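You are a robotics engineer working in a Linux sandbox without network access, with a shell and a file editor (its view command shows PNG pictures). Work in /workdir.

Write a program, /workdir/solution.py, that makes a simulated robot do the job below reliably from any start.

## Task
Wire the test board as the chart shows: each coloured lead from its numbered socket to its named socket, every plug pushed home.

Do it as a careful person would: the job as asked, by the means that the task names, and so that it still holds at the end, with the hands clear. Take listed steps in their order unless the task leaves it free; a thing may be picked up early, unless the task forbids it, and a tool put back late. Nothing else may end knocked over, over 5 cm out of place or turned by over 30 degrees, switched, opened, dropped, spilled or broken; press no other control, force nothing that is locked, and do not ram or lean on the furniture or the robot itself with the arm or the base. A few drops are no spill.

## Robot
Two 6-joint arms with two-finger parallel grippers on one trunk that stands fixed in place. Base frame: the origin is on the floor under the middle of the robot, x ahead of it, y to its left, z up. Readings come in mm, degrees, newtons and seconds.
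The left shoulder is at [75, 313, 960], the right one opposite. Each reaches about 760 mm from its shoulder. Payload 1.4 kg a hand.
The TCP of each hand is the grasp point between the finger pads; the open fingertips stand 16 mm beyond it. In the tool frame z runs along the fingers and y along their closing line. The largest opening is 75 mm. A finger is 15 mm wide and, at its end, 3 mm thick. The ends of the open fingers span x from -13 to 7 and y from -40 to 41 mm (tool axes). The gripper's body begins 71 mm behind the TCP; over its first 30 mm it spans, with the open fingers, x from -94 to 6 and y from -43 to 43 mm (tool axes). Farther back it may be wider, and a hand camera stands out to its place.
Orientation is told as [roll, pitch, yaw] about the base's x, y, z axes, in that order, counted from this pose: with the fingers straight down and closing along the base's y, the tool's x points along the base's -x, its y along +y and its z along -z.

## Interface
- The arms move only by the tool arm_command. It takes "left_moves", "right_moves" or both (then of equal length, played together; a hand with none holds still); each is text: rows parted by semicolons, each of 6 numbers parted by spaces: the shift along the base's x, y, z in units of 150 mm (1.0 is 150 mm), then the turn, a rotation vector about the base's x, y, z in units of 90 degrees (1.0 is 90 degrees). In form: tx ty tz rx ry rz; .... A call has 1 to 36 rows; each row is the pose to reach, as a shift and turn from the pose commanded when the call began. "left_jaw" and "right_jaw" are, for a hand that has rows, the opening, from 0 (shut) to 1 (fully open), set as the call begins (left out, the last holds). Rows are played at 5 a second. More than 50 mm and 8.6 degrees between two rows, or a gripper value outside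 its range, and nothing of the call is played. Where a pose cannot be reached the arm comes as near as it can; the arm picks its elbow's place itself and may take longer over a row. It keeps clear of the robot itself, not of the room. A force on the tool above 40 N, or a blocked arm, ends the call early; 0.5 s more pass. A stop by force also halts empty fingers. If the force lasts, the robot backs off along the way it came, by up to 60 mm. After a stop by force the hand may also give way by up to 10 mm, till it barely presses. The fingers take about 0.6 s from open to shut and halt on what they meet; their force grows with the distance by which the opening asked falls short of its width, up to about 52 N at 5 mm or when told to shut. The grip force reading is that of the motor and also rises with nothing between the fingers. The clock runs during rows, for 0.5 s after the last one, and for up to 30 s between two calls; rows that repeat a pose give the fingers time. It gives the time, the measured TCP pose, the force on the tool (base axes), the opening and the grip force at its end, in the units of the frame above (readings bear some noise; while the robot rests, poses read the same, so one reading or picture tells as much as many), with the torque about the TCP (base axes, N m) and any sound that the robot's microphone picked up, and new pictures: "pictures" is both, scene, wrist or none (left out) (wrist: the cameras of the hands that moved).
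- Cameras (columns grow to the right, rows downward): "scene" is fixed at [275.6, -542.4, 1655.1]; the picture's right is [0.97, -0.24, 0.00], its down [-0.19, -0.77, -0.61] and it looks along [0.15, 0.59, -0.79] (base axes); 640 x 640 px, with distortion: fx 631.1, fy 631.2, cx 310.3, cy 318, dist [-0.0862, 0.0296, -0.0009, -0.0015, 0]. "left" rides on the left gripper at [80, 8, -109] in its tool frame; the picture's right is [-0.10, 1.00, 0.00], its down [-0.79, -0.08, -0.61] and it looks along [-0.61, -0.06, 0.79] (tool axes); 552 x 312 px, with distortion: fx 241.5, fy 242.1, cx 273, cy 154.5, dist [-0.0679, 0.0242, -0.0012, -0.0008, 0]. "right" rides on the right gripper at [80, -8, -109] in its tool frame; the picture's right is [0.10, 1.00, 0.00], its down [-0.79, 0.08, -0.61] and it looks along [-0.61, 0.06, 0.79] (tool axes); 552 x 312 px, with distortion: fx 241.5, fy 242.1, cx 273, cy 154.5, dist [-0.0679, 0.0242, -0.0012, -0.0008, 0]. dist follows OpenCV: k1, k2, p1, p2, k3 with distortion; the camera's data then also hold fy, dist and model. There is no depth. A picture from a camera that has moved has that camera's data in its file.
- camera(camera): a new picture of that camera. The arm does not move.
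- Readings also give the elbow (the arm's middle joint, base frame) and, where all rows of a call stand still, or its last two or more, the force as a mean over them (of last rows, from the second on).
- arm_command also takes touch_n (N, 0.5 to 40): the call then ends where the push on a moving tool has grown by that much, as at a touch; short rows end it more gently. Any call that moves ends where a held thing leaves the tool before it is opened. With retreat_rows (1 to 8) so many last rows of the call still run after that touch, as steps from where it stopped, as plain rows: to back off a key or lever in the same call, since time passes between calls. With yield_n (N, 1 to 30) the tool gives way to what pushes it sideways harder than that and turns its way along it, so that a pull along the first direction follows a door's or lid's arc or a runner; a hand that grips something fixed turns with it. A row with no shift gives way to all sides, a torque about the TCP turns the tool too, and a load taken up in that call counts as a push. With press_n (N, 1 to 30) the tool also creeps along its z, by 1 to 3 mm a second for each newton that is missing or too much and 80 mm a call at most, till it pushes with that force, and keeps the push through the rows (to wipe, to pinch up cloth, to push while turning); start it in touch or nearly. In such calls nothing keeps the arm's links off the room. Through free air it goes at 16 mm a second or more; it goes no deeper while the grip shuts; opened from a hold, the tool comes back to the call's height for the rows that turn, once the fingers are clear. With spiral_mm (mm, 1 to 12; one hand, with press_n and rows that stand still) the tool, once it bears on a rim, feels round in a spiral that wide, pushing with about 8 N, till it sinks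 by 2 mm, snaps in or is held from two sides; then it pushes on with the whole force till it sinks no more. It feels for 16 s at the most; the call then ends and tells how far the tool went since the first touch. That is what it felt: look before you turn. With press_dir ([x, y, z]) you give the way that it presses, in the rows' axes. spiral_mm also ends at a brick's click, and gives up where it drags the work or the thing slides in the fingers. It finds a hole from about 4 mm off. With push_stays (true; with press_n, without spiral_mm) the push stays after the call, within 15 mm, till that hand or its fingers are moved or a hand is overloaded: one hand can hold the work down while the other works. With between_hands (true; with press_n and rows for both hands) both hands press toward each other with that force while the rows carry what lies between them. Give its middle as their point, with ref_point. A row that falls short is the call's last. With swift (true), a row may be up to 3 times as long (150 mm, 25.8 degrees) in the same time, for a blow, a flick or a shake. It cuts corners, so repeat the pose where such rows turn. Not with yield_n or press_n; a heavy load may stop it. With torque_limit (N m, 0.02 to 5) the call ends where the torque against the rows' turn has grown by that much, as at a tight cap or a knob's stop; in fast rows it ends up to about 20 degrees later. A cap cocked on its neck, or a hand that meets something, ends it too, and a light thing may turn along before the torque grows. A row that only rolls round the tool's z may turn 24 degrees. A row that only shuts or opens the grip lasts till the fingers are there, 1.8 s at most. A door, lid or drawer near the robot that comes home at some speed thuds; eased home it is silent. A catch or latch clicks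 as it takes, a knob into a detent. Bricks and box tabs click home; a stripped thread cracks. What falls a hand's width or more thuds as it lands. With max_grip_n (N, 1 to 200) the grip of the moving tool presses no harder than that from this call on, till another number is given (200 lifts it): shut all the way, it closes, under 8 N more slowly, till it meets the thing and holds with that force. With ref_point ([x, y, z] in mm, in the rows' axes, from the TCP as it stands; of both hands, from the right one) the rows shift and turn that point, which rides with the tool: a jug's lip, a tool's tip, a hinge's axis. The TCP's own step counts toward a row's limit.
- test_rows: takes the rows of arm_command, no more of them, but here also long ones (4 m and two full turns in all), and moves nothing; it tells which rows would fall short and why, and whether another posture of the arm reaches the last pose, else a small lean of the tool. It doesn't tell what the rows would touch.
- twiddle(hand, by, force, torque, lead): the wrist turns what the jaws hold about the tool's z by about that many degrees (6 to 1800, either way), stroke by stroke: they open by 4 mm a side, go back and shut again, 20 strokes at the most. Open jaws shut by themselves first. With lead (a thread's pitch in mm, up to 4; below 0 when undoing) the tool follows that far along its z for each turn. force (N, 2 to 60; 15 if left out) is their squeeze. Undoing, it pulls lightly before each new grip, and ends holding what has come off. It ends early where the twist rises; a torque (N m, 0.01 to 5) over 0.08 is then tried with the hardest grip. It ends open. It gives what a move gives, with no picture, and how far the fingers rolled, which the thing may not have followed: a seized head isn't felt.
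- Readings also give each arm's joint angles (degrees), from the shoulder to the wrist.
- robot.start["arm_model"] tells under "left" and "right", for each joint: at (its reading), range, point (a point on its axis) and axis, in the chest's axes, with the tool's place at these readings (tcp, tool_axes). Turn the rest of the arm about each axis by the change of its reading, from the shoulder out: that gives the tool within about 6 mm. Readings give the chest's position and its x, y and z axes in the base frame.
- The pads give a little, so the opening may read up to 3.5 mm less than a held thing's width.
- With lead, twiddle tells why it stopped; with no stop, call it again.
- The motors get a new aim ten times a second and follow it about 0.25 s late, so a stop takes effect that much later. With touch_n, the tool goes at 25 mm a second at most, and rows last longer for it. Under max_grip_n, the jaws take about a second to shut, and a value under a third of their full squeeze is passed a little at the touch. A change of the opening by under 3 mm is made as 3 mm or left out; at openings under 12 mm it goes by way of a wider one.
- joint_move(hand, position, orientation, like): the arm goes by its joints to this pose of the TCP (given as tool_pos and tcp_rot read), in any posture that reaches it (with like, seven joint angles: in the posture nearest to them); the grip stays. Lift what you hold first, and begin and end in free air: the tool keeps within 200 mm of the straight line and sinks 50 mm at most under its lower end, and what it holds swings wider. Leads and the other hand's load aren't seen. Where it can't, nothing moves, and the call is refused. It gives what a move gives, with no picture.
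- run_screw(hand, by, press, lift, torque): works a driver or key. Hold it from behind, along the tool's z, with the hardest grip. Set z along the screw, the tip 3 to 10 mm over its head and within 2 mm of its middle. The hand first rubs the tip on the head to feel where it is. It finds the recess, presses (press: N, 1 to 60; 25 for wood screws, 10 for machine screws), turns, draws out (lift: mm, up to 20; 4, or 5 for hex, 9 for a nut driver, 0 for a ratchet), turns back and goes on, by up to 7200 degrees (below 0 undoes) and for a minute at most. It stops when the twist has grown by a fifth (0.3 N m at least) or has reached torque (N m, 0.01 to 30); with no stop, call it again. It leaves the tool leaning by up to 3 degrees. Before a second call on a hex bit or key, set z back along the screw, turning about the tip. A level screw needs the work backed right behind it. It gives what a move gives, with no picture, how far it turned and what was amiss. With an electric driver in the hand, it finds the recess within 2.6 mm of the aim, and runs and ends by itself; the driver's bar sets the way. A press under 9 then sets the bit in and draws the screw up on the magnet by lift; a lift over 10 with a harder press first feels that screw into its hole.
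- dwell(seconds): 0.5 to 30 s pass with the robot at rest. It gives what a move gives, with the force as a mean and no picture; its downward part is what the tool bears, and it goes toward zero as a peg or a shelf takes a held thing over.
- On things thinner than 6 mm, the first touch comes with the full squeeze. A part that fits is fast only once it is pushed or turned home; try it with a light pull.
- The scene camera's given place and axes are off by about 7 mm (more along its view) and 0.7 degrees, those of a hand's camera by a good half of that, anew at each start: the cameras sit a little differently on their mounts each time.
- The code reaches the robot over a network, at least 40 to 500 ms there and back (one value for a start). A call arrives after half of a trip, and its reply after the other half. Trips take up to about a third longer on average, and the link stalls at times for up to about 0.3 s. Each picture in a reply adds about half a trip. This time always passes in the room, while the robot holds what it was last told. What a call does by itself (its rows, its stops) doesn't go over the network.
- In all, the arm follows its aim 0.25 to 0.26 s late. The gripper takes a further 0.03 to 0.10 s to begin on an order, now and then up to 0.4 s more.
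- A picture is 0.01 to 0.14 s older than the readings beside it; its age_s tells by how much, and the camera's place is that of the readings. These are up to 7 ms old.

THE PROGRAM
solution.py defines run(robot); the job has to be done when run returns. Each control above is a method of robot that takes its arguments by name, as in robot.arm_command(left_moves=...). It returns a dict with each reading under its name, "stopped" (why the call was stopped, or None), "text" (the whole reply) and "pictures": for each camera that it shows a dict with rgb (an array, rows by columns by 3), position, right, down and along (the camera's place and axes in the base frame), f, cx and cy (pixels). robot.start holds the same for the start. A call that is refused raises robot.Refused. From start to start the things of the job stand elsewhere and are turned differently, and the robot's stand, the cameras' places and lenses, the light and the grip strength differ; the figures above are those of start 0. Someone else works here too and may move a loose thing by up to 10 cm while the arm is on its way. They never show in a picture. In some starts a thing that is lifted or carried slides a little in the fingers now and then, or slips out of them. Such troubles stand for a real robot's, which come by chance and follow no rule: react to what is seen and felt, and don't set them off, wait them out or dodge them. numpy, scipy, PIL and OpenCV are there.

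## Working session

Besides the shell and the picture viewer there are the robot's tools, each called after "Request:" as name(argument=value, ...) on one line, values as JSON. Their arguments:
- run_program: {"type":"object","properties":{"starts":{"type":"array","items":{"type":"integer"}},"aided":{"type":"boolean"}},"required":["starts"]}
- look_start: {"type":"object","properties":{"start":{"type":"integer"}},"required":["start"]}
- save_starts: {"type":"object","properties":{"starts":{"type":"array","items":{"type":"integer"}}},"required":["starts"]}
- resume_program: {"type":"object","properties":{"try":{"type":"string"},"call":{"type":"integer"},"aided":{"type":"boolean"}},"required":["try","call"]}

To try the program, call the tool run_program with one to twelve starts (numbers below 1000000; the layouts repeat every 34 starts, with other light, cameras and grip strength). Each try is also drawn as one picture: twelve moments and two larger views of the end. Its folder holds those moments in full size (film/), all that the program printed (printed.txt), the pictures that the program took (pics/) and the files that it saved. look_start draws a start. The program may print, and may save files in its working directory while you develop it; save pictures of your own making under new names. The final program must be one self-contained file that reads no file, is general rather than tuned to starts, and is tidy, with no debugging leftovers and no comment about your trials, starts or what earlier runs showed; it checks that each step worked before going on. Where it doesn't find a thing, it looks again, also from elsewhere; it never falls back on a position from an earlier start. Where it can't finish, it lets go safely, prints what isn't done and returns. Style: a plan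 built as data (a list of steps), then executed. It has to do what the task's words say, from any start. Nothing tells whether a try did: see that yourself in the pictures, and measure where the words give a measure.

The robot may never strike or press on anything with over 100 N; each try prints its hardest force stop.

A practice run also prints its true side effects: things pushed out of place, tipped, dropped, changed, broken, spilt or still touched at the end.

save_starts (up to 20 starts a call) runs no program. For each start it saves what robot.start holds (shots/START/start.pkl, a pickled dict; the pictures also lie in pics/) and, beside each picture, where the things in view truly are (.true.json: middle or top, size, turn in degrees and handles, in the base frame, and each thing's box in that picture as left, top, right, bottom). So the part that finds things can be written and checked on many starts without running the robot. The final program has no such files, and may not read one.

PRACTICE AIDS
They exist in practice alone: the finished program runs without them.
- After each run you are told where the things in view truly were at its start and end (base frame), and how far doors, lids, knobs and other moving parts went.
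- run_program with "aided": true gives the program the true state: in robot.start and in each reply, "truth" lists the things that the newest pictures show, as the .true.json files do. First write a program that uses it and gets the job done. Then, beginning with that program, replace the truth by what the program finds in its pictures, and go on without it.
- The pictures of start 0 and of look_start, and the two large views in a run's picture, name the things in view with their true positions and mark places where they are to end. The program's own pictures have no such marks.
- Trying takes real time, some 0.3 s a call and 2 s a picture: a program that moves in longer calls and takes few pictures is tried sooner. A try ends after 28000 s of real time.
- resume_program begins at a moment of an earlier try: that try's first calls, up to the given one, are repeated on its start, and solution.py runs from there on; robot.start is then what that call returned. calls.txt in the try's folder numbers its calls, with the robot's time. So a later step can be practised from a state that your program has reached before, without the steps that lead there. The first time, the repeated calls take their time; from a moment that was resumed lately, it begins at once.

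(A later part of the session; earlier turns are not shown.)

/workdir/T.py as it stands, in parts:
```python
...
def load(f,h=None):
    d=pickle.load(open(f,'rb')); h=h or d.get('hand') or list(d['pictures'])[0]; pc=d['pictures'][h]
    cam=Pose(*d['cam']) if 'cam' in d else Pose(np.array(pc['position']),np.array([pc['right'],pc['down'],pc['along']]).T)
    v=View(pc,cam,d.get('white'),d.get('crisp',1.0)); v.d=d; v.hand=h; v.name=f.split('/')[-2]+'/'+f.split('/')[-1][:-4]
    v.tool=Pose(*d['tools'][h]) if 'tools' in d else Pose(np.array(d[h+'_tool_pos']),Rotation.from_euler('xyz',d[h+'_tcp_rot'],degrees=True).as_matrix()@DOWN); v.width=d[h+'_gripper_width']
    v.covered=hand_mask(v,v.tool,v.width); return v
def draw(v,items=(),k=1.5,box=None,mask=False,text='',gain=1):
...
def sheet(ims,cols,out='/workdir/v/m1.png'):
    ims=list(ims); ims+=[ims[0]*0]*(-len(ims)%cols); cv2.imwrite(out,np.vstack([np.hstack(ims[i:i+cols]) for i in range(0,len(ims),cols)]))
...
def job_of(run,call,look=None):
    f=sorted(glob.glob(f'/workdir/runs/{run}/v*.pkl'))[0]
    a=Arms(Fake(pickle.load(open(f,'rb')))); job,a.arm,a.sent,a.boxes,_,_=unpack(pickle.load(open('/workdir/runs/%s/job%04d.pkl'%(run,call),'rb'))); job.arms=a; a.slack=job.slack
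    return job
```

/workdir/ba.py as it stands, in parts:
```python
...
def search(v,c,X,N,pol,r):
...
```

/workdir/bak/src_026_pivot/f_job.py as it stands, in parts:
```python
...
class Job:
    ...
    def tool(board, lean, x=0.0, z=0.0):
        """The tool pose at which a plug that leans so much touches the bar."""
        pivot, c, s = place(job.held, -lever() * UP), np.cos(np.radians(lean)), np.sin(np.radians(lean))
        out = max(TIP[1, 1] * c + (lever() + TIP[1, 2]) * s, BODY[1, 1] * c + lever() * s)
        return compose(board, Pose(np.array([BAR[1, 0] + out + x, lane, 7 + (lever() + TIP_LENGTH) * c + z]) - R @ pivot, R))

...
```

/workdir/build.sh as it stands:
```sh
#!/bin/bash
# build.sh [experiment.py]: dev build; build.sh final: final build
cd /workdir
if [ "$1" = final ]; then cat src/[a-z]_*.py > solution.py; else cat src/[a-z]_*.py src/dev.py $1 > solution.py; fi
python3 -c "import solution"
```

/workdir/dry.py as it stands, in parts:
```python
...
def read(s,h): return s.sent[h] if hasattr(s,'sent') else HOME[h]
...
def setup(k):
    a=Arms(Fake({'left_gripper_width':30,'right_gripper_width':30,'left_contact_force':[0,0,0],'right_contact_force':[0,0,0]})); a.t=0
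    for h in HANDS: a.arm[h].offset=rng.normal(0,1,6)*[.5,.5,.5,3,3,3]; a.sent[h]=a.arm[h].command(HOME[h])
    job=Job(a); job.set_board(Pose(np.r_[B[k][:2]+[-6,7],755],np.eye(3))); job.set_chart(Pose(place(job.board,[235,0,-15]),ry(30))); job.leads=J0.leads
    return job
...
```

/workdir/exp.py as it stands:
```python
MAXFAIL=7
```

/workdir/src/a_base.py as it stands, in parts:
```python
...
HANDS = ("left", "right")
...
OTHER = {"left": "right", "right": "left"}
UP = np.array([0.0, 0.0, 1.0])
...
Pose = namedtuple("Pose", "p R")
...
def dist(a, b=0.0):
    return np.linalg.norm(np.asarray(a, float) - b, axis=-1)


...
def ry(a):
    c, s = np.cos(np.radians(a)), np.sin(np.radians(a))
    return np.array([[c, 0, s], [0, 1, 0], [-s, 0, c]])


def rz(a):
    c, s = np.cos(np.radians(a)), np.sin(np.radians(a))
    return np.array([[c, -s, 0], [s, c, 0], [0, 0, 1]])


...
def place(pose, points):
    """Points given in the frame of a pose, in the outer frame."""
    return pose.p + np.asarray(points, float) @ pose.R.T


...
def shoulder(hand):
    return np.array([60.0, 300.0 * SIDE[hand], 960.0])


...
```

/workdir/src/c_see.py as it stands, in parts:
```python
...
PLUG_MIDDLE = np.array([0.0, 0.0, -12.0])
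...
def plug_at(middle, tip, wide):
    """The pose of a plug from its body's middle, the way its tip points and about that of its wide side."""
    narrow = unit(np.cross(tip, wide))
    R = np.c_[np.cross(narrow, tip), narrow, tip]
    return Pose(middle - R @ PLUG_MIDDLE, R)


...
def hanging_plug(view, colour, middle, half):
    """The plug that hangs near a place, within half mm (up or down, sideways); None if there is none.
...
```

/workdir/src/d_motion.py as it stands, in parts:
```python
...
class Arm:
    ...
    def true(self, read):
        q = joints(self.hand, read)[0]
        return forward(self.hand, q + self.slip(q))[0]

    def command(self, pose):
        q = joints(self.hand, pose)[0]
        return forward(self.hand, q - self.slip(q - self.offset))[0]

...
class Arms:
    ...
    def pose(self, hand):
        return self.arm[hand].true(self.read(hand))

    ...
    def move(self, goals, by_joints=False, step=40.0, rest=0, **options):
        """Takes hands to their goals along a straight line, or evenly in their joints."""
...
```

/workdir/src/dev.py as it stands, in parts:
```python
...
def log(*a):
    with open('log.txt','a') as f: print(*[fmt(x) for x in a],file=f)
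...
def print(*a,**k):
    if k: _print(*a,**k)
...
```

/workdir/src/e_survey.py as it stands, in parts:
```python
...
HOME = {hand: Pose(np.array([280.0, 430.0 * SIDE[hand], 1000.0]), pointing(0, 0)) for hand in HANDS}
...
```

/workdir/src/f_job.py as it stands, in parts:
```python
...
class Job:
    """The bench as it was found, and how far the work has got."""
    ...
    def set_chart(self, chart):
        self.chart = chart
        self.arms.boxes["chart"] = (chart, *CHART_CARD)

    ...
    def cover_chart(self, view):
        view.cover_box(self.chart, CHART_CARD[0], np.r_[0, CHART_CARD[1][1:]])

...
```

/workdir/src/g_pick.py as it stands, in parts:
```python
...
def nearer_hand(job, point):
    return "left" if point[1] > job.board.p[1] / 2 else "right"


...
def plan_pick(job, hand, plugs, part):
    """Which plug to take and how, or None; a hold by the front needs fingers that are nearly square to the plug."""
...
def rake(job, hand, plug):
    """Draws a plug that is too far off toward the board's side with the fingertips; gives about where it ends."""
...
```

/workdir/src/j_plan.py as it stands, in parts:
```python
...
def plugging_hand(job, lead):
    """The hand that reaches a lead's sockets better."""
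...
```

```bash
cd /workdir && cat > reach.py <<'E'
exec(open('dry.py').read().split("if __name__")[0])
import json
Job.move=lambda s,g,**k:s.arms.move(g)
for k in [int(a) for a in sys.argv[1:]]:
    job=JOB[0]=setup(k); a=job.arms; T={}
    for cam in('scene','left','right'):
        for t in json.load(open(f'shots/{k}/pics/000_{cam}.true.json'))['things']:
            if t['name'].endswith(' plug'): T.setdefault(t['name'][:-5],{})[tuple(t['centre'])]=t
    out=[]
    for c in('purple','blue','orange'):
        job.lead=next(l for l in job.leads if l.colour==c); pl=plugging_hand(job,job.lead)
        P=[]
        for t in T.get(c,{}).values():
            tip=rz(t['yaw']+90)[:,0]; P.append(plug_at(np.array(t['centre']),tip,np.cross(UP,tip)))
        if not P: continue
        parts={pl:'rear',OTHER[pl]:'front'}; h=nearer_hand(job,P[0].p)
        for x in HANDS: a.sent[x]=a.arm[x].command(HOME[x])
        w=plan_pick(job,h,P,parts[h]); s='%s%s '%(c[:2],P[0].p[:2].round().astype(int))
        if w: s+='%s %d/%d'%(parts[h][0],w[1],w[2])
        elif plan_pick(job,OTHER[h],P,parts[OTHER[h]]): s+='other'
        elif plan_pick(job,h,P,'rear'): s+='NEARER'
        else:
            try: rake(job,h,min(P,key=lambda p:dist(p.p,shoulder(h)))); s+='RAKE'
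            except Failed as e: s+='FAIL '+str(e)
        out.append(s)
    print(k,' | '.join(out),flush=True)
E
python3 -c "
import json
d=json.load(open('shots/9/pics/000_scene.true.json')); print(d.keys())"
(timeout 550 python3 reach.py $(seq 0 16) > d1.txt 2>&1 &) ; timeout 550 python3 reach.py $(seq 17 33); sleep 5; cat d1.txt
```

```text
dict_keys(['time_s', 'things'])
17 pu[558 232] f -65/0 | bl[ 549 -324] r -65/0 | or[299 204] r -65/0
18 pu[575 183] f -65/6 | bl[ 590 -317] f 110/0 | or[313 213] r -65/0
19 pu[542 316] r 90/0 | bl[ 534 -150] f -65/0 | or[266 274] r -65/0
20 pu[687 277] FAIL no pose with room enough was found | bl[ 633 -173] NEARER | or[353 243] r -65/0
21 pu[577 298] r -75/0 | bl[ 573 -215] f -75/-6 | or[311 335] r -65/0
22 pu[676 252] NEARER | bl[ 609 -211] f -65/-12 | or[336 173] r -65/0
23 pu[604 202] NEARER | bl[ 581 -256] f -65/-12 | or[308 144] r -65/0
24 pu[548 391] r -65/0 | bl[519 -90] f -65/0 | or[252 316] r -65/0
25 pu[668 259] NEARER | bl[ 609 -234] f -60/-12 | or[343 211] r -65/0
26 pu[589 367] r -60/42 | bl[ 518 -110] f -65/0 | or[257 400] r 90/0
27 pu[693 301] FAIL no pose with room enough was found | bl[ 649 -121] NEARER | or[335 285] r -65/0
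28 pu[576 324] r -65/0 | bl[ 567 -143] f -65/0 | or[286 370] r -65/0
29 pu[545 348] r -65/0 | bl[569 -89] f -60/-12 | or[242 320] r -65/0
30 pu[505 379] r -65/0 | bl[ 520 -102] f -65/0 | or[230 371] r -85/0
31 pu[612 314] r -55/24 | bl[575 -93] f -60/-12 | or[244 258] r -75/0
32 pu[523 338] r -75/0 | bl[ 556 -194] f -65/0 | or[242 208] r -65/0
33 pu[565 245] f -75/0 | bl[ 558 -256] f -75/0 | or[374 316] r -65/0
0 pu[649 321] r -60/12 | bl[ 617 -150] NEARER | or[352 201] r -65/0
1 pu[616 261] FAIL no pose with room enough was found | bl[ 511 -194] f -65/0 | or[257 187] r -65/0
2 pu[513 304] r -65/0 | bl[ 583 -182] f -65/0 | or[253 269] r -85/0
3 pu[565 342] r -85/0 | bl[ 599 -157] NEARER | or[313 387] r -65/0
4 pu[511 394] r -65/0 | bl[ 458 -115] f -65/0 | or[205 422] r 90/0
5 pu[569 311] r -65/12 | bl[ 615 -146] NEARER | or[295 252] r -65/0
6 pu[737 212] FAIL no pose with room enough was found | bl[ 610 -225] NEARER | or[331 263] r -65/0
7 pu[567 342] r 100/0 | bl[ 633 -128] f -60/-12 | or[315 353] r -65/0
8 pu[511 245] f -65/0 | bl[ 535 -235] f -65/0 | or[236 102] r -65/0
9 pu[522 211] f -65/0 | bl[ 579 -270] f 100/0 | or[253 226] r -65/0
10 pu[625 275] NEARER | bl[ 627 -221] NEARER | or[337 266] r -65/0
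11 pu[542 308] r 90/0 | bl[ 523 -184] f -65/0 | or[227 179] r -65/0
12 pu[635 380] r -60/42 | bl[ 661 -103] NEARER | or[348 299] r -75/0
13 pu[626 310] r 120/-24 | bl[ 504 -232] f -65/0 | or[287 215] r -65/0
14 pu[621 375] r -60/35 | bl[ 608 -112] f -60/-12 | or[334 396] r 90/0
15 pu[598 273] f -65/0 | bl[ 615 -191] f -65/-6 | or[282 218] r -65/0
16 pu[575 184] f -60/0 | bl[ 635 -261] NEARER | or[307 127] r -65/0
```

```bash
cd /workdir && for r in runs/04[1-5]_*; do l=$(grep -E '^read_chart' $r/log.txt | tail -1 | cut -c1-90); b=$(grep -E '^calibrate' $r/log.txt | tail -1 | cut -c1-45); [ -n "$l" ] && echo $(basename $r) $b $l; done; grep -l -E "plan_pick.*rear NONE" runs/04*/log.txt
```

```text
041_start1 calibrate 0.9s [380.3, 63.9, 755.0][0.0, 0.0, read_chart 0.3s [643.4, 18.6, 741.5][1.1, 29.9, -4.3] 0
041_start14 calibrate 0.9s [482.2, 166.1, 755.0][0.0, 0.0 read_chart 0.3s [738.3, 284.0, 741.2][2.3, 29.9, -9.5] 0
041_start30 calibrate 1.3s [380.3, 114.4, 755.0][0.0, 0.0 read_chart 0.3s [631.4, 151.2, 741.3][3.1, 29.9, -12.5] 0
041_start4 calibrate 1.1s [323.5, 167.0, 755.0][0.0, 0.0 read_chart 0.2s [589.5, 252.6, 742.0][0.2, 29.7, -1.1] 0
042_start1 calibrate 1.6s [380.2, 63.6, 755.0][0.0, 0.0, read_chart 0.3s [641.9, 17.7, 742.1][1.1, 30.2, -4.3] 0
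042_start19 calibrate 1.0s [374.7, 53.4, 755.0][0.0, 0.0, read_chart 0.3s [631.7, 19.4, 740.1][2.1, 29.8, -8.0] 0
042_start4 calibrate 1.8s [323.6, 166.5, 755.0][0.0, 0.0 read_chart 0.3s [590.7, 249.9, 740.6][0.3, 29.4, -1.5] 0
042_start6 calibrate 1.7s [476.4, 16.7, 755.0][0.0, 0.0, read_chart 0.3s [728.2, -114.4, 742.1][-3.8, 29.8, 13.9] 0
043_start1021 calibrate 1.0s [379.8, 64.1, 755.0][0.0, 0.0, read_chart 0.3s [642.0, 18.3, 742.3][1.0, 30.4, -4.0] 0
043_start1026 calibrate 1.2s [476.9, 17.0, 755.0][0.0, 0.0, read_chart 0.3s [727.3, -114.2, 742.1][-3.7, 30.0, 13.8] 0
043_start1039 calibrate 0.9s [374.5, 53.4, 755.0][0.0, 0.0, read_chart 0.2s [630.8, 17.5, 741.0][2.1, 30.1, -7.9] 0
043_start1047 calibrate 0.9s [475.6, 114.4, 755.0][0.0, 0.0 read_chart 0.3s [755.4, 55.7, 741.1][-1.1, 29.7, 4.3] 0
044_start2040 calibrate 1.2s [475.7, 63.6, 755.0][0.0, 0.0, read_chart 0.2s [717.6, 60.1, 739.5][-0.6, 30.0, 2.8] 0
044_start2045 calibrate 1.3s [434.4, 63.7, 755.0][0.0, 0.0, read_chart 0.2s [647.1, 109.5, 741.9][-0.3, 30.0, 1.4] 0
044_start2050 calibrate 1.2s [481.0, 21.1, 755.0][0.0, 0.0, read_chart 0.2s [725.0, 14.6, 741.6][-2.7, 30.4, 10.1] 0
044_start2055 calibrate 1.6s [432.2, 6.5, 755.0][0.0, 0.0, read_chart 0.2s [683.0, -65.4, 741.6][0.8, 30.3, -2.5] 0
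045_start2994 calibrate 1.6s [380.3, 67.6, 755.0][0.0, 0.0, read_chart 0.3s [623.8, 180.8, 742.3][1.7, 30.2, -6.5] 0
045_start2995 calibrate 1.7s [436.4, 126.2, 755.0][0.0, 0.0 read_chart 0.3s [651.6, 137.4, 742.2][0.1, 30.0, -0.7] 0
045_start2999 calibrate 1.3s [429.2, 104.9, 755.0][0.0, 0.0 read_chart 0.3s [697.0, 150.8, 739.2][-1.6, 29.5, 5.9] 0
045_start3000 calibrate 1.4s [387.4, 7.3, 755.0][0.0, 0.0, read_chart 0.3s [660.9, 6.7, 741.4][0.9, 30.1, -3.6] 0
runs/041_start14/log.txt
runs/042_start6/log.txt
runs/043_start1026/log.txt
runs/043_start1047/log.txt
runs/044_start2040/log.txt
runs/044_start2050/log.txt
runs/045_start2994/log.txt
runs/045_start2995/log.txt
```

```bash
cd /workdir && python3 - <<'E'
s=open('reach.py').read()
s=s.replace("a=job.arms; T={}","a=job.arms; T={}; C={1:(642,18,-4.3),6:(728,-114,13.9),27:(755,56,4.3),0:(717,60,2.8),10:(725,14,10)}.get(k,(950,0,0)); job.set_chart(Pose(np.array([C[0],C[1],741.]),rz(C[2])@ry(30)))")
open('reach.py','w').write(s)
E
(timeout 550 python3 reach.py 1 6 0 10 23 > d1.txt 2>&1 &) ; timeout 550 python3 reach.py 20 27 22 25; sleep 5; cat d1.txt; grep -E "plan_pick" runs/043_start1026/log.txt runs/043_start1047/log.txt | grep -B1 -A3 "rear NONE" | cut -c1-150 | head -30
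```

```text
20 pu[687 277] RAKE | bl[ 633 -173] NEARER | or[353 243] r -65/0
27 pu[693 301] r -44/42 | bl[ 649 -121] NEARER | or[335 285] r -65/0
22 pu[676 252] NEARER | bl[ 609 -211] f -65/-12 | or[336 173] r -65/0
25 pu[668 259] NEARER | bl[ 609 -234] f -60/-12 | or[343 211] r -65/0
1 pu[616 261] r -60/42 | bl[ 511 -194] f -65/0 | or[257 187] r -65/0
6 pu[737 212] RAKE | bl[ 610 -225] NEARER | or[331 263] r -65/0
0 pu[649 321] r -60/12 | bl[ 617 -150] NEARER | or[352 201] r -65/0
10 pu[625 275] NEARER | bl[ 627 -221] NEARER | or[337 266] r -65/0
23 pu[604 202] NEARER | bl[ 581 -256] f -65/-12 | or[308 144] r -65/0
runs/043_start1026/log.txt:plan_pick 0.0s left front NONE
runs/043_start1026/log.txt:plan_pick 0.0s right rear NONE
runs/043_start1026/log.txt:plan_pick 0.0s left rear NONE
runs/043_start1026/log.txt:plan_pick 0.0s left front NONE
runs/043_start1026/log.txt:plan_pick 0.1s right rear NONE
runs/043_start1026/log.txt:plan_pick 0.1s left rear NONE
runs/043_start1026/log.txt:plan_pick 0.0s left front NONE
runs/043_start1026/log.txt:plan_pick 0.1s right rear NONE
runs/043_start1026/log.txt:plan_pick 0.1s left rear [645.2, 258.0, 746.7] [120, -35]
runs/043_start1026/log.txt:plan_pick 0.0s left front [412.5, 271.1, 745.6] [-65, 0]
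runs/043_start1026/log.txt:plan_pick 0.0s right rear [563.9, -223.7, 746.3] [-65, 0]
--
runs/043_start1026/log.txt:plan_pick 0.0s right front NONE
runs/043_start1026/log.txt:plan_pick 0.1s left rear NONE
runs/043_start1026/log.txt:plan_pick 0.0s right rear [613.5, -218.5, 746.1] [-60, -35]
runs/043_start1026/log.txt:plan_pick 0.0s right front [491.7, -274.4, 746.7] [-65, 0]
runs/043_start1026/log.txt:plan_pick 0.0s left front [359.7, 290.8, 745.9] [90, 0]
--
runs/043_start1047/log.txt:plan_pick 0.0s right front NONE
runs/043_start1047/log.txt:plan_pick 0.1s left rear NONE
runs/043_start1047/log.txt:plan_pick 0.0s right rear [648.0, -114.6, 744.7] [-50, -24]
runs/043_start1047/log.txt:plan_pick 0.0s right front [496.4, -137.3, 746.9] [-65, 0]
runs/043_start1047/log.txt:plan_pick 0.0s left rear [587.3, 378.2, 744.9] [-65, 0]
```

```bash
cd /workdir && cat > ev_h2.py <<'E'
exec(open('T.py').read())
import re
run=sys.argv[1]; lo,hi,st=map(int,sys.argv[2:5]); L=open(f'runs/{run}/log.txt').read().split('\n'); n=None; col=None; ims=[]; k=0
for l in L:
    if l.startswith('KEEP'): col=l.split()[2]; call=int(l.split()[5])
    m=re.match(r'  look \w (\d+)',l)
    if m: n=int(m[1])
    if l.startswith('hanging_plug') and lo<=n<=hi:
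        k+=1
        if k%st: continue
        mid=np.array(eval(re.search(r'exp (\[.*?\])',l)[1])); v=load(f'runs/{run}/v{n:03d}.pkl')
        if col=='white': job_of(run,call).cover_chart(v)
        far=dist(mid,v.tool.p); t=time.process_time(); r=hanging_plug(v,col,mid,(30,40) if far<80 else (.7*far,.45*far)); t=time.process_time()-t
        print(n,col,'far %d'%far,'old',l.split(']',1)[1][:40],'new',r and (int(r.support),place(r.pose,PLUG_MIDDLE).round(),r.pose.R[2,2].round(1)),'%.1fs'%t)
        ims.append(draw(v,[mid]+([(plug_model,r.pose)] if r else []),k=.9))
sheet(ims[:15],3)
E
python3 ev_h2.py 045_start2999 213 319 3 2>&1 | cut -c1-150
```

```text
215 white far 55 old  73.68 [559.0, 2.6, 942.2] new (58, array([407.,  34., 907.]), np.float64(-0.3)) 2.4s
243 white far 99 old  72.71 [450.5, 11.0, 965.1] new None 2.2s
246 white far 99 old  70.06 [423.8, -8.8, 966.0] new None 2.4s
249 white far 55 old  71.19 [477.4, -22.8, 934.1] new (61, array([399.,  76., 892.]), np.float64(-0.4)) 2.2s
261 white far 100 old  74.87 [448.8, 6.0, 961.4] new None 2.4s
264 white far 100 old  74.24 [529.7, 1.6, 966.6] new None 2.4s
268 white far 101 old  60.15 [406.6, 14.5, 963.2] new (72, array([ 441.,  -24., 1076.]), np.float64(-0.2)) 2.4s
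271 white far 55 old  68.6 [586.1, -10.1, 939.4] new (61, array([433.,  64., 895.]), np.float64(-0.9)) 0.7s
274 white far 55 old  70.08 [446.2, 6.6, 1070.7] new (44, array([ 439.,   52., 1076.]), np.float64(-0.4)) 2.2s
289 white far 99 old  65.21 [433.9, 10.0, 962.6] new (75, array([ 371.,  -13., 1087.]), np.float64(0.6)) 2.3s
292 white far 99 old  73.99 [490.6, 23.9, 966.2] new (77, array([ 372.,  -14., 1087.]), np.float64(0.6)) 2.3s
296 white far 100 old  40.53 [491.5, -47.0, 1125.7] new (42, array([ 428.,  -50., 1096.]), np.float64(-0.9)) 2.3s
299 white far 129 old  63.09 [538.3, 32.3, 1020.6] new None 2.3s
314 white far 100 old  64.78 [540.6, 4.0, 966.9] new (37, array([ 495.,  -35., 1040.]), np.float64(0.8)) 2.2s
317 white far 100 old  67.18 [358.3, -19.3, 1014.6] new (67, array([ 358.,  -19., 1015.]), np.float64(-0.8)) 0.7s
```

View /workdir/v/m1.png

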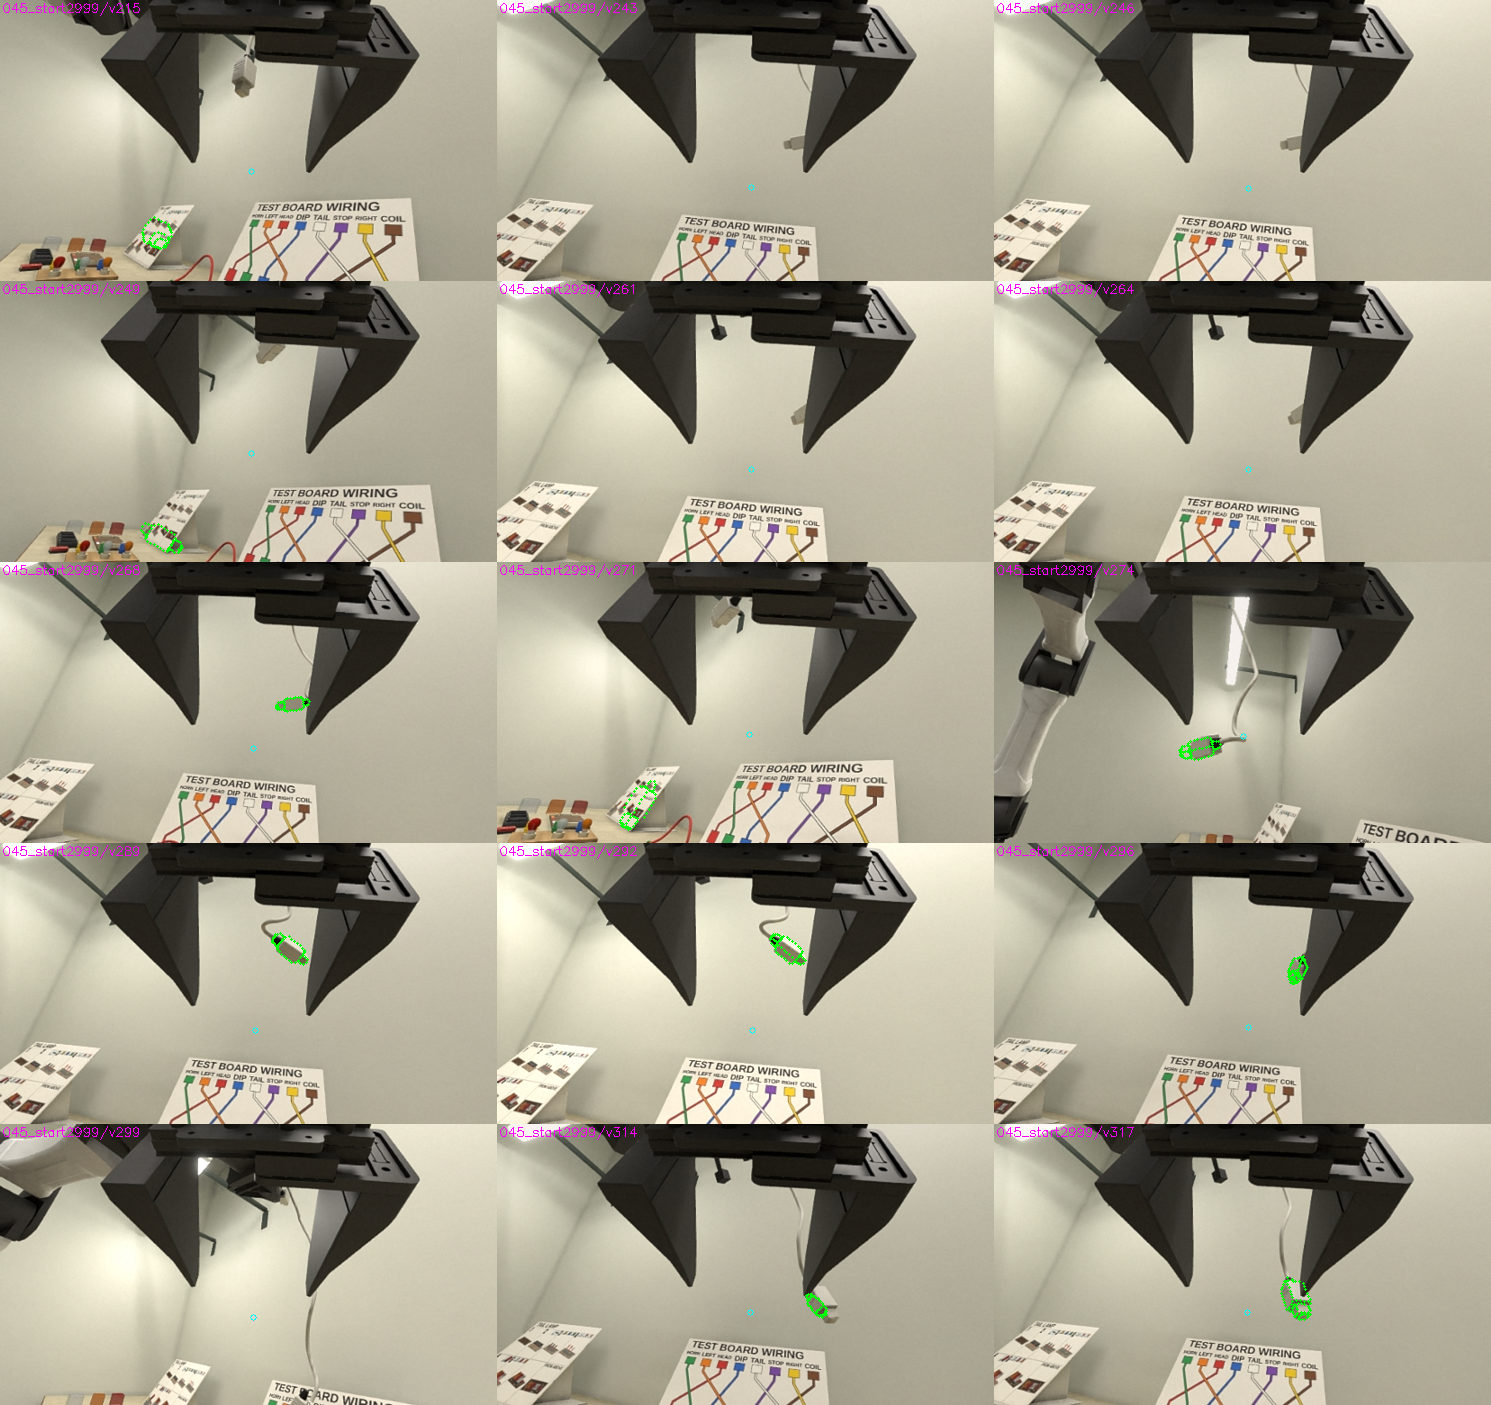

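```bash
cd /workdir && echo "MAXFAIL=9" > exp.py && ./build.sh exp.py && cp -r src bak/src_046
```

```text
(no output)
```

Request:
run_program(starts=[2998,3012,3014,3004])

```text
start 2998: the program ran to its end; ended at 3200 s after 1768 calls; force stops 1, the hardest at 89 N; side effects: none; picture: runs/046_start2998/film.png
truly, at the start (base frame, mm): red lead middle [341.0, -261.0, 746.0]; red plug middle [327.0, -167.0, 747.0], turned -8.0 degrees; red plug middle [374.0, -159.0, 747.0], turned -12.0 degrees; green lead middle [533.0, 349.0, 744.0]; green plug middle [533.0, 246.0, 747.0], turned -172.0 degrees; green plug middle [572.0, 259.0, 747.0], turned -168.0 degrees; blue lead middle [658.0, -327.0, 743.0]; blue plug middle [613.0, -237.0, 747.0], turned 15.0 degrees; blue plug middle [654.0, -226.0, 747.0], turned 15.0 degrees; orange lead middle [351.0, 374.0, 743.0]; orange plug middle [331.0, 275.0, 747.0], turned -179.0 degrees; orange plug middle [373.0, 275.0, 747.0], turned -179.0 degrees; purple lead middle [774.0, 319.0, 743.0]; purple plug middle [739.0, 224.0, 747.0], turned 172.0 degrees; purple plug middle [781.0, 218.0, 747.0], turned 172.0 degrees; brown lead middle [548.0, -343.0, 743.0]
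truly, at the end (base frame, mm): red lead middle [570.0, 131.0, 819.0]; red plug middle [479.0, 157.0, 788.0], turned -89.0 degrees; red plug middle [574.0, 73.0, 788.0], turned -89.0 degrees; green lead middle [503.0, 118.0, 797.0]; green plug middle [479.0, 115.0, 788.0], turned 89.0 degrees; green plug middle [574.0, 157.0, 788.0], turned 90.0 degrees; blue lead middle [558.0, 78.0, 819.0]; blue plug middle [574.0, 32.0, 788.0], turned -90.0 degrees; blue plug middle [479.0, 73.0, 788.0], turned -91.0 degrees; orange lead middle [532.0, 46.0, 786.0]; orange plug middle [479.0, 32.0, 788.0], turned 90.0 degrees; orange plug middle [574.0, 115.0, 788.0], turned 89.0 degrees; purple lead middle [541.0, -15.0, 797.0]; purple plug middle [574.0, -53.0, 788.0], turned -91.0 degrees; purple plug middle [479.0, -11.0, 788.0], turned 91.0 degrees; brown lead middle [553.0, -70.0, 795.0]

start 3012: the program ran to its end; ended at 2740 s after 1531 calls; force stops 0; side effects: none; picture: runs/046_start3012/film.png
truly, at the start (base frame, mm): red lead middle [472.0, -277.0, 743.0]; red plug middle [451.0, -179.0, 747.0], turned 0.0 degrees; red plug middle [493.0, -179.0, 747.0], turned 0.0 degrees; green lead middle [559.0, 397.0, 743.0]; green plug middle [544.0, 298.0, 747.0], turned -176.0 degrees; green plug middle [586.0, 300.0, 747.0], turned -176.0 degrees; blue lead middle [682.0, -274.0, 743.0]; blue plug middle [635.0, -186.0, 747.0], turned 16.0 degrees; blue plug middle [676.0, -174.0, 747.0], turned 16.0 degrees; orange lead middle [365.0, 355.0, 743.0]; orange plug middle [352.0, 255.0, 747.0], turned -175.0 degrees; orange plug middle [394.0, 258.0, 747.0], turned -175.0 degrees; purple lead middle [728.0, 381.0, 743.0]; purple plug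 middle [689.0, 289.0, 747.0], turned 169.0 degrees; purple plug middle [730.0, 280.0, 747.0], turned 169.0 degrees; brown lead middle [564.0, -279.0, 743.0]
truly, at the end (base frame, mm): red lead middle [515.0, 168.0, 811.0]; red plug middle [574.0, 123.0, 788.0], turned -91.0 degrees; red plug middle [478.0, 207.0, 788.0], turned -90.0 degrees; green lead middle [567.0, 146.0, 802.0]; green plug middle [574.0, 207.0, 789.0], turned 90.0 degrees; green plug middle [479.0, 165.0, 788.0], turned 89.0 degrees; blue lead middle [510.0, 85.0, 806.0]; blue plug middle [479.0, 124.0, 788.0], turned -90.0 degrees; blue plug middle [574.0, 81.0, 788.0], turned -91.0 degrees; orange lead middle [506.0, 112.0, 795.0]; orange plug middle [479.0, 80.0, 788.0], turned 91.0 degrees; orange plug middle [574.0, 165.0, 788.0], turned 88.0 degrees; purple lead middle [510.0, 15.0, 805.0]; purple plug middle [574.0, -3.0, 788.0], turned 89.0 degrees; purple plug middle [478.0, 40.0, 788.0], turned 90.0 degrees; brown lead middle [574.0, -11.0, 819.0]

start 3014: the program ran to its end; ended at 3107 s after 1931 calls; force stops 0; side effects: tb white lead a is still touched; picture: runs/046_start3014/film.png
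truly, at the start (base frame, mm): red lead middle [342.0, -211.0, 743.0]; red plug middle [328.0, -111.0, 747.0], turned -4.0 degrees; red plug middle [370.0, -114.0, 747.0], turned -4.0 degrees; green lead middle [533.0, 342.0, 743.0]; green plug middle [526.0, 241.0, 747.0], turned -171.0 degrees; green plug middle [568.0, 248.0, 747.0], turned -171.0 degrees; blue lead middle [617.0, -323.0, 743.0]; blue plug middle [608.0, -223.0, 747.0], turned -7.0 degrees; blue plug middle [650.0, -228.0, 747.0], turned -7.0 degrees; orange lead middle [344.0, 286.0, 743.0]; orange plug middle [335.0, 185.0, 747.0], turned -174.0 degrees; orange plug middle [376.0, 190.0, 747.0], turned -174.0 degrees; purple lead middle [688.0, 364.0, 743.0]; purple plug middle [675.0, 264.0, 747.0], turned -176.0 degrees; purple plug middle [717.0, 267.0, 747.0], turned -176.0 degrees; brown lead middle [553.0, -374.0, 743.0]
truly, at the end (base frame, mm): red lead middle [498.0, 109.0, 808.0]; red plug middle [573.0, 72.0, 788.0], turned 90.0 degrees; red plug middle [479.0, 157.0, 788.0], turned -91.0 degrees; green lead middle [495.0, 118.0, 801.0]; green plug middle [479.0, 116.0, 788.0], turned 90.0 degrees; green plug middle [574.0, 158.0, 788.0], turned 89.0 degrees; blue lead middle [501.0, 75.0, 825.0]; blue plug middle [574.0, 31.0, 788.0], turned -90.0 degrees; blue plug middle [479.0, 73.0, 788.0], turned -91.0 degrees; orange lead middle [494.0, 76.0, 804.0]; orange plug middle [479.0, 30.0, 789.0], turned 90.0 degrees; orange plug middle [574.0, 115.0, 788.0], turned 90.0 degrees; purple lead middle [555.0, 20.0, 805.0]; purple plug middle [574.0, -52.0, 788.0], turned -90.0 degrees; purple plug middle [479.0, -10.0, 788.0], turned -88.0 degrees; brown lead middle [508.0,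 -88.0, 798.0]

start 3004: the program ran to its end; ended at 2109 s after 1322 calls; force stops 2, the hardest at 40 N; side effects: none; picture: runs/046_start3004/film.png
truly, at the start (base frame, mm): red lead middle [474.0, -250.0, 743.0]; red plug middle [436.0, -156.0, 747.0], turned 10.0 degrees; red plug middle [477.0, -149.0, 747.0], turned 10.0 degrees; green lead middle [549.0, 459.0, 743.0]; green plug middle [539.0, 358.0, 747.0], turned -174.0 degrees; green plug middle [580.0, 363.0, 747.0], turned -174.0 degrees; blue lead middle [724.0, -196.0, 743.0]; blue plug middle [666.0, -114.0, 747.0], turned 23.0 degrees; blue plug middle [705.0, -98.0, 747.0], turned 23.0 degrees; orange lead middle [397.0, 400.0, 743.0]; orange plug middle [351.0, 311.0, 747.0], turned 165.0 degrees; orange plug middle [391.0, 300.0, 747.0], turned 165.0 degrees; purple lead middle [644.0, 493.0, 743.0]; purple plug middle [634.0, 392.0, 747.0], turned -174.0 degrees; purple plug middle [676.0, 397.0, 747.0], turned -174.0 degrees; brown lead middle [597.0, -217.0, 743.0]
truly, at the end (base frame, mm): red lead middle [495.0, 179.0, 811.0]; red plug middle [478.0, 257.0, 788.0], turned -90.0 degrees; red plug middle [574.0, 174.0, 788.0], turned -90.0 degrees; green lead middle [506.0, 217.0, 796.0]; green plug middle [479.0, 216.0, 788.0], turned 89.0 degrees; green plug middle [574.0, 258.0, 788.0], turned 90.0 degrees; blue lead middle [522.0, 173.0, 811.0]; blue plug middle [574.0, 132.0, 788.0], turned -89.0 degrees; blue plug middle [478.0, 173.0, 788.0], turned -89.0 degrees; orange lead middle [573.0, 145.0, 800.0]; orange plug middle [574.0, 216.0, 788.0], turned 90.0 degrees; orange plug middle [479.0, 132.0, 788.0], turned 89.0 degrees; purple lead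 middle [559.0, 107.0, 801.0]; purple plug middle [574.0, 47.0, 788.0], turned 90.0 degrees; purple plug middle [479.0, 90.0, 788.0], turned 90.0 degrees; brown lead middle [512.0, 39.0, 804.0]
```

```bash
cd /workdir; for r in 2998 3012 3014 3004; do echo "== $r"; ./S 046_start$r 520; grep -E '^(heights_seen|inspect)' runs/046_start$r/log.txt | cut -c1-330; done
```

```text
== 2998

orange(l): pick@56 give@75 take@87 catc@102 plug@116 take@158 plug@175
green(l): pick@213 give@234 take@248 catc@262 plug@276 take@308 plug@326
purple(r): pick@363 take@425 catc@440 plug@454!best<no pose with r> take@467!check_grips<the plug has s> pick@494 give@553 take@567 catc@582 plug@597 take@630 plug@650
brown(r): pick@679 give@703 take@716 catc@731 plug@745 take@781 plug@800
yellow(r): pick@826 give@853!hand_over<the plug was n> give@862!hand_over<the plug was n> give@871!hand_over<the plug was n> pick@891 give@912 take@925 catc@939 plug@953 take@1005 plug@1024
red(l): pick@1066 take@1088 catc@1103 plug@1118 take@1170 plug@1190
blue(l): pick@1225 take@1266 catc@1281 plug@1294 take@1343 plug@1361
white(r): pick@1391 take@1414 catc@1428 plug@1443 take@1506 plug@1525
call(1): end@05:59:26END [('re', 2), ('gr', 2), ('bl', 2), ('or', 2), ('pu', 2), ('br', 2), ('wh', 2), ('ye', 2)] t 2851.0

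purple(r): pres@1593!grip_seated<its plug is no> pull@1604 catc@1623 plug@1636 take@1671 plug@1690
call(1): end@06:04:53END [('re', 2), ('gr', 2), ('bl', 2), ('or', 2), ('pu', 2), ('br', 2), ('wh', 2), ('ye', 2)] t 3164.8
heights_seen 2.4s [[0.2], [0.3], [0.6], [0.8], [0.5], [-0.1], [0.3], [0.2], [2.6, 2.0, -0.1], [0.0], [0.1], [1.3], [0.6], [0.3], [1.0], [0.3]]
inspect 2.4s False [('red', 2), ('green', 2), ('blue', 2), ('orange', 2), ('purple', 2), ('brown', 2), ('white', 2), ('yellow', 2)] t 2901.0 05:59:50
heights_seen 1.3s [[0.5], [0.1], [1.0], [0.0], [0.5], [-0.2], [0.5], [0.0], [-0.2], [0.2], [1.6, 0.3, 0.0], [inf, -0.1, 0.1], [-0.4], [inf, 0.2, 0.2], [2.0, 0.7, 0.8], [1.4]]
inspect 1.3s True [('red', 2), ('green', 2), ('blue', 2), ('orange', 2), ('purple', 2), ('brown', 2), ('white', 2), ('yellow', 2)] t 3164.8 06:04:53
heights_seen 1.3s [[0.2], [0.8], [0.5], [0.5], [0.6], [-0.1], [0.1], [0.4], [0.6], [0.4], [inf, 0.0, 0.1], [0.2], [0.6], [0.4], [0.8], [0.4]]
inspect 1.3s True [('red', 2), ('green', 2), ('blue', 2), ('orange', 2), ('purple', 2), ('brown', 2), ('white', 2), ('yellow', 2)] t 3193.9 06:05:05
== 3012

orange(l): pick@54 give@74 take@87 catc@102 plug@117 take@152 plug@170
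green(l): pick@307 give@332 take@344 catc@359 plug@373 take@420 plug@438
purple(l): pick@477 give@513 take@526!hand_over<the plug could> take@549 catc@563 plug@578 take@613 plug@633
brown(r): pick@665 give@689 take@703 catc@718 plug@732 take@781 plug@799
yellow(r): pick@829 give@850 take@864 catc@878 plug@894 take@932 plug@953
red(l): pick@992 take@1014 catc@1029 plug@1043 take@1092 plug@1119
blue(l): pick@1160!grip_lying<its plug was m> pick@1179 take@1218 catc@1232 plug@1246 take@1286 plug@1303
white(l): pick@1344 give@1363 take@1377 catc@1390 plug@1405 take@1457 plug@1476
call(1): end@05:56:36END [('re', 2), ('gr', 2), ('bl', 2), ('or', 2), ('pu', 2), ('br', 2), ('wh', 2), ('ye', 2)] t 2701.7
heights_seen 1.7s [[0.5], [-0.3], [0.9], [-0.5], [0.5], [0.9], [0.4], [0.4], [-0.3], [-0.1], [0.6], [-0.9], [0.2], [0.2], [0.8], [0.4]]
inspect 1.7s True [('red', 2), ('green', 2), ('blue', 2), ('orange', 2), ('purple', 2), ('brown', 2), ('white', 2), ('yellow', 2)] t 2733.1 05:56:50
== 3014

orange(l): pick@56 give@78 take@91 catc@106 plug@121 take@153 plug@171
green(l): pick@209 give@231 take@245 catc@259 plug@273 take@318 plug@335
purple(r): pick@377 take@417 catc@431 plug@446 take@479!hand_over<the plug was n> take@494 plug@511
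brown(r): pick@551 give@570 take@582 catc@596 plug@611 take@648 plug@666
yellow(r): pick@694 give@714 take@727 catc@742 plug@756 take@805 plug@823
red(l): pick@852 take@875 catc@890 plug@903!travel<an arm was sto> give@924 take@938!hand_over<the plug could> take@963 catc@985 plug@998!plug_in<its plug did n> take@1238 catc@1255!try_catch.move<a move was sto> give@1273 take@1285 catc@1299!try_catch.move<a move was sto> give@1317 take@1331 catc@1345!reach_in.move<a move was sto> pick@1440 give@1507 take@1522 catc@1537 plug@1554 take@1619!hand_over<the plug could> take@1648 plug@1665
blue(l): pick@1713 take@1735 catc@1748 plug@1763 take@1801 plug@1820
white(r): pick@1866 take@1888 catc@1903 plug@1920!best<no pose with r> take@1931
== 3004

orange(l): pick@52 give@71 take@85 catc@99 plug@114 take@143 plug@161
green(l): pick@198 give@219 take@232 catc@247 plug@262 take@293 plug@311
purple(l): pick@347!grip_lying.move<a move was sto> pick@365!grip_lying<it is not wher> pick@381 give@398 take@412 catc@427 plug@441 take@491 plug@510
brown(l): pick@549 take@572 catc@586 plug@601 take@641 plug@658
yellow(r): pick@705 give@724 take@736 catc@749 plug@763 take@799 plug@820
red(l): pick@860 take@882 catc@897 plug@911 take@942 plug@960
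blue(l): pick@999 take@1031 catc@1046 plug@1059 take@1101 plug@1120
white(l): pick@1158 give@1179 take@1191 catc@1204 plug@1222 take@1253 plug@1270
call(1): end@05:47:37END [('re', 2), ('gr', 2), ('bl', 2), ('or', 2), ('pu', 2), ('br', 2), ('wh', 2), ('ye', 2)] t 2086.8
heights_seen 1.1s [[0.4], [-0.1], [0.5], [0.4], [0.3], [-0.4], [-2.0], [0.3], [0.7], [0.2], [0.6], [0.5], [0.1], [0.1], [0.4], [1.2]]
inspect 1.1s True [('red', 2), ('green', 2), ('blue', 2), ('orange', 2), ('purple', 2), ('brown', 2), ('white', 2), ('yellow', 2)] t 2103.9 05:47:46
```

```bash
cd /workdir && grep -nE "force|blocked" runs/046_start2998/log.txt | cut -c1-260; echo; ./K 046_start2998 454 20; echo; ./K 046_start2998 467 30; echo; ./K 046_start3014 1920 20
```

```text
1277:  mv r t 1580.0 [381.0, -235.0, 767.9] [-1.9, -25.8, 84.3] err [10.2, 1.1, 9.7] F [2.3, -1.6, 6.6] w 13.7 stopped in row 1 (right hand): the force on the tool passed its limit at 89 N (the reading ['stops so far: 1, the hardest at 89 N']

KEEPin purple right call 454 real 05:23:32 {right: neck left: front}
mv l [411.9 29.5 1011.5] [11.8 -78.3 -107.6] err [0.4 -0.6 -1.9] F [0.4 -0.2 -1.8] w 15.2
STEPFAILin purple no pose with room enough was found [plug_in carry best]
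mv l [412.1 29 1041.7] [11.1 -78.3 -106.8] err [0.7 -1.2 -1.6] F [-0.6 0.1 -1.8] w 15.2
mv r [420.1 -19.7 1350.8] [-110.5 11 143.7] err [0.1 0.3 0.7] F [-2.1 -1.6 -1.5] w 15.2
mv l [412.2 29 1041.8] [11.2 -78.3 -106.8] err [0.8 -1.2 -1.5] F [-0.04 -0.63 -1.99] w 15.2
mv r [420 -19.6 1351] [-110.5 11 143.7] err [0 0.4 0.9] F [-2.08 -1.83 -2.27] w 15.2
mv l [411.2 28.5 1015] [10.8 -78.3 -106.5] err [-0.2 -1.7 1.6] F [-0.91 0.75 0.78] w 15.2
mv r [421.8 -17.2 1316.8] [-109.7 10.9 144] err [1.8 2.8 -3.2] F [2.73 1.89 1.57] w 15.2
mv r [420.8 -16.9 1317.2] [-109.8 10.9 144] err [0.9 3.1 -2.8] F [2.88 1.77 1.77] w 34.3
mv r [420.7 -16.9 1317.2] [-109.8 10.9 144] err [0.8 3.1 -2.9] F [2.43 1.39 1.23] w 34.3
mv r [280.3 -429.9 999.9] [-0.2 -0.5 -0.1] err [0.3 0.1 -0.1] F [-0.38 0.72 0.36] w 34.3
mv l [414 29.8 1070.4] [8.9 -78.1 -104.4] err [2.6 -0.3 -2.9] F [0.6 -1.1 -2.7] w 15.2
mv l [412.5 29.5 1001.1] [-56.7 25 8.3] err [1 -0.6 1.1] F [-3.22 0.27 -0.06] w 15.2
mv l [412.9 29.3 1258.6] [-80 0.3 12.4] err [1.4 -0.8 -1.4] F [0.39 -0.27 -0.64] w 15.2
mv l [415.2 29.5 1257.5] [-79.8 0.3 12.8] err [3.8 -0.6 -2.5] F [-1.17 -0.52 -2.81] w 15.2

meeting left [400.5 31.1 1264.3] [88.8 5.9 -142.8] 24.95 right [380 0 1260] [-96 0 139.2] 32.38 margin 41.67
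mv l [401.9 29.9 1262] [87.8 5.3 -143] err [1.4 -1.2 -2.3] F [1.99 -1.29 0.98] w 15.2
mv r [333.5 -52 1250.5] [-95.5 -0.4 139.2] err [-1 0.7 -2.2] F [1.58 1.34 1.66] w 30
look l 90
held_plug 22.95 [-10.4 -0.7 8.1] slant 76.48 lean 94.25 centre [388 12.7 1259.2]
look r 91
plug_near 54.54 d [-0.4 -9.4 -2.9] turn 1.1 [387.1 3.3 1256.3] wide 66 lean 94
mv r [362.7 -29 1248] [-94.7 -1.3 137.9] err [-1.1 -0.5 -4.7] F [-1.98 -1.09 -1.81] w 30
look r 92
plug_near 59.17 d [1.4 -1.9 -0.4] turn 1.21 [388.6 1.3 1256] wide 77 lean 93
mv r [382.9 -13.5 1257.9] [-94.8 -2.5 138.4] err [-0.3 -1.8 -1.4] F [-2.67 -1.88 -2.27] w 30
mv r [382 -12.1 1257.3] [-95 -2.5 138.6] err [-0.5 -1.6 1] F [0.31 -0.14 2.12] w 30
mv r [382 -11.8 1256.4] [-95.2 -2.5 138.6] err [-0.7 -1.3 2.5] F [0.5 -0.24 1.66] w 30.4
mv r [382.2 -12.1 1255.4] [-95.2 -2.9 138.6] err [-0.5 -1.5 1.5] F [0.82 0.57 2.04] w 15.2
mv l [402.3 30.6 1261.7] [88 5.5 -142.7] err [1.8 -0.5 -2.6] F [2.38 -1.34 1.45] w 30
mv l [360.8 85.4 1268] [89.2 5.8 -142.5] err [2.7 -1.4 2.1] F [2.1 -2.2 2.4] w 30
STEPFAIL take_from_helper purple thehas slipped in the right hand [take_from_helper hand_over check_grips]
mv l [281.2 431.8 1000.6] [0.3 -0.2 -0.4] err [1.2 1.8 0.6] F [-2.54 -1.01 -1.98] w 30
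mv r [380.9 -11.2 1311.9] [-94.8 -2.9 138.5] err [-1.8 -0.7 -2.1] F [-1 -2.9 -3.8] w 2
mv r [553.1 -381.3 1217.3] [-94.5 -0 80.9] err [-3.2 1.5 -2.7] F [-3.3 -0.1 -3.2] w 1.6
mv r [555.4 -381.4 1157.8] [-94.3 -0 80.9] err [-0.9 1.4 -2.2] F [-0.5 -0.05 1.85] w 1.6
mv r [476.3 -318.3 968.4] [55.9 24.9 -48.7] err [0.1 -0.5 -1.6] F [-2.76 2.6 -0.11] w 1.6
mv r [384.1 -234.2 790.2] [55.8 25.6 -35] err [-2.2 -1.5 0.2] F [-0.1 -0.54 2.03] w 1.6
mv r [383.7 -234 789.4] [55.8 25.7 -34.7] err [-2.6 -1.2 -0.6] F [-1.52 0.5 1.98] w 33.5
mv r [369.6 -279.8 817.8] [56.4 25.7 -34.5] err [-0.3 2.3 -2.2] F [-0.1 0 -2.8] w 33.5
put_down right
mv r [369.7 -279.9 817.8] [56.4 25.7 -34.5] err [-0.2 2.2 -2.2] F [0.14 -0.39 -1.96] w 33.5
mv l [281.4 431.8 1000.5] [0.2 -0.2 -0.1] err [1.4 1.8 0.5] F [-1.94 -1.6 -1.56] w 33.9
mv l [281.4 431.9 1000.5] [0.2 -0.2 -0.1] err [1.4 1.9 0.5] F [-2.18 -1.5 -1.69] w 33.9
mv r [282.5 -429.3 999] [0.3 -0.3 -0.4] err [2.5 0.7 -1] F [1.58 -0.74 0.13] w 33.5

KEEPin white right call 1920 real 06:09:30 {right: neck left: front}
mv l [389.7 32.2 1027.4] [-8.9 -75.8 -81.2] err [1.2 -0.6 5.5] F [-1.1 0.1 -3.6] w 14.9
STEPFAILin white no pose with room enough was found [plug_in carry best]
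mv l [389.7 32.2 1027.6] [-8.7 -75.8 -81.4] err [1.2 -0.7 5.7] F [0.04 0.11 -2.26] w 14.9
mv r [421.1 -20 1320] [-110.4 11.2 143.5] err [1.1 -0 -0.1] F [0.18 0.52 -0.3] w 15.4
mv r [420.6 -19.1 1319.5] [-110.3 11.1 143.6] err [0.6 0.9 -0.6] F [0.68 0.11 -1.45] w 34.3
mv r [420.6 -19.2 1319.6] [-110.3 11.1 143.6] err [0.6 0.8 -0.5] F [0.69 0.21 -1.12] w 34.3
mv r [282.3 -431.2 1001.1] [-0.1 0.3 0.4] err [2.3 -1.2 1.1] F [-3.22 1.69 -1.91] w 34.3
mv l [390.6 32 1087.7] [-9.6 -75.7 -80.3] err [2.2 -0.9 5.8] F [-0.5 -0.1 -2.3] w 14.9
mv l [389.9 31.4 1005.7] [-57.4 25 6.6] err [1.4 -1.5 5.7] F [-4.78 -0.04 -0.76] w 14.9
mv l [391.1 31.6 1264] [-80.8 0.4 10.5] err [2.6 -1.3 4] F [-1.73 0.32 -2.64] w 14.9
mv l [393.1 30 1266.4] [-80.9 0.3 10.8] err [4.6 -2.9 6.4] F [-1.63 -0.27 -2.14] w 14.9
```

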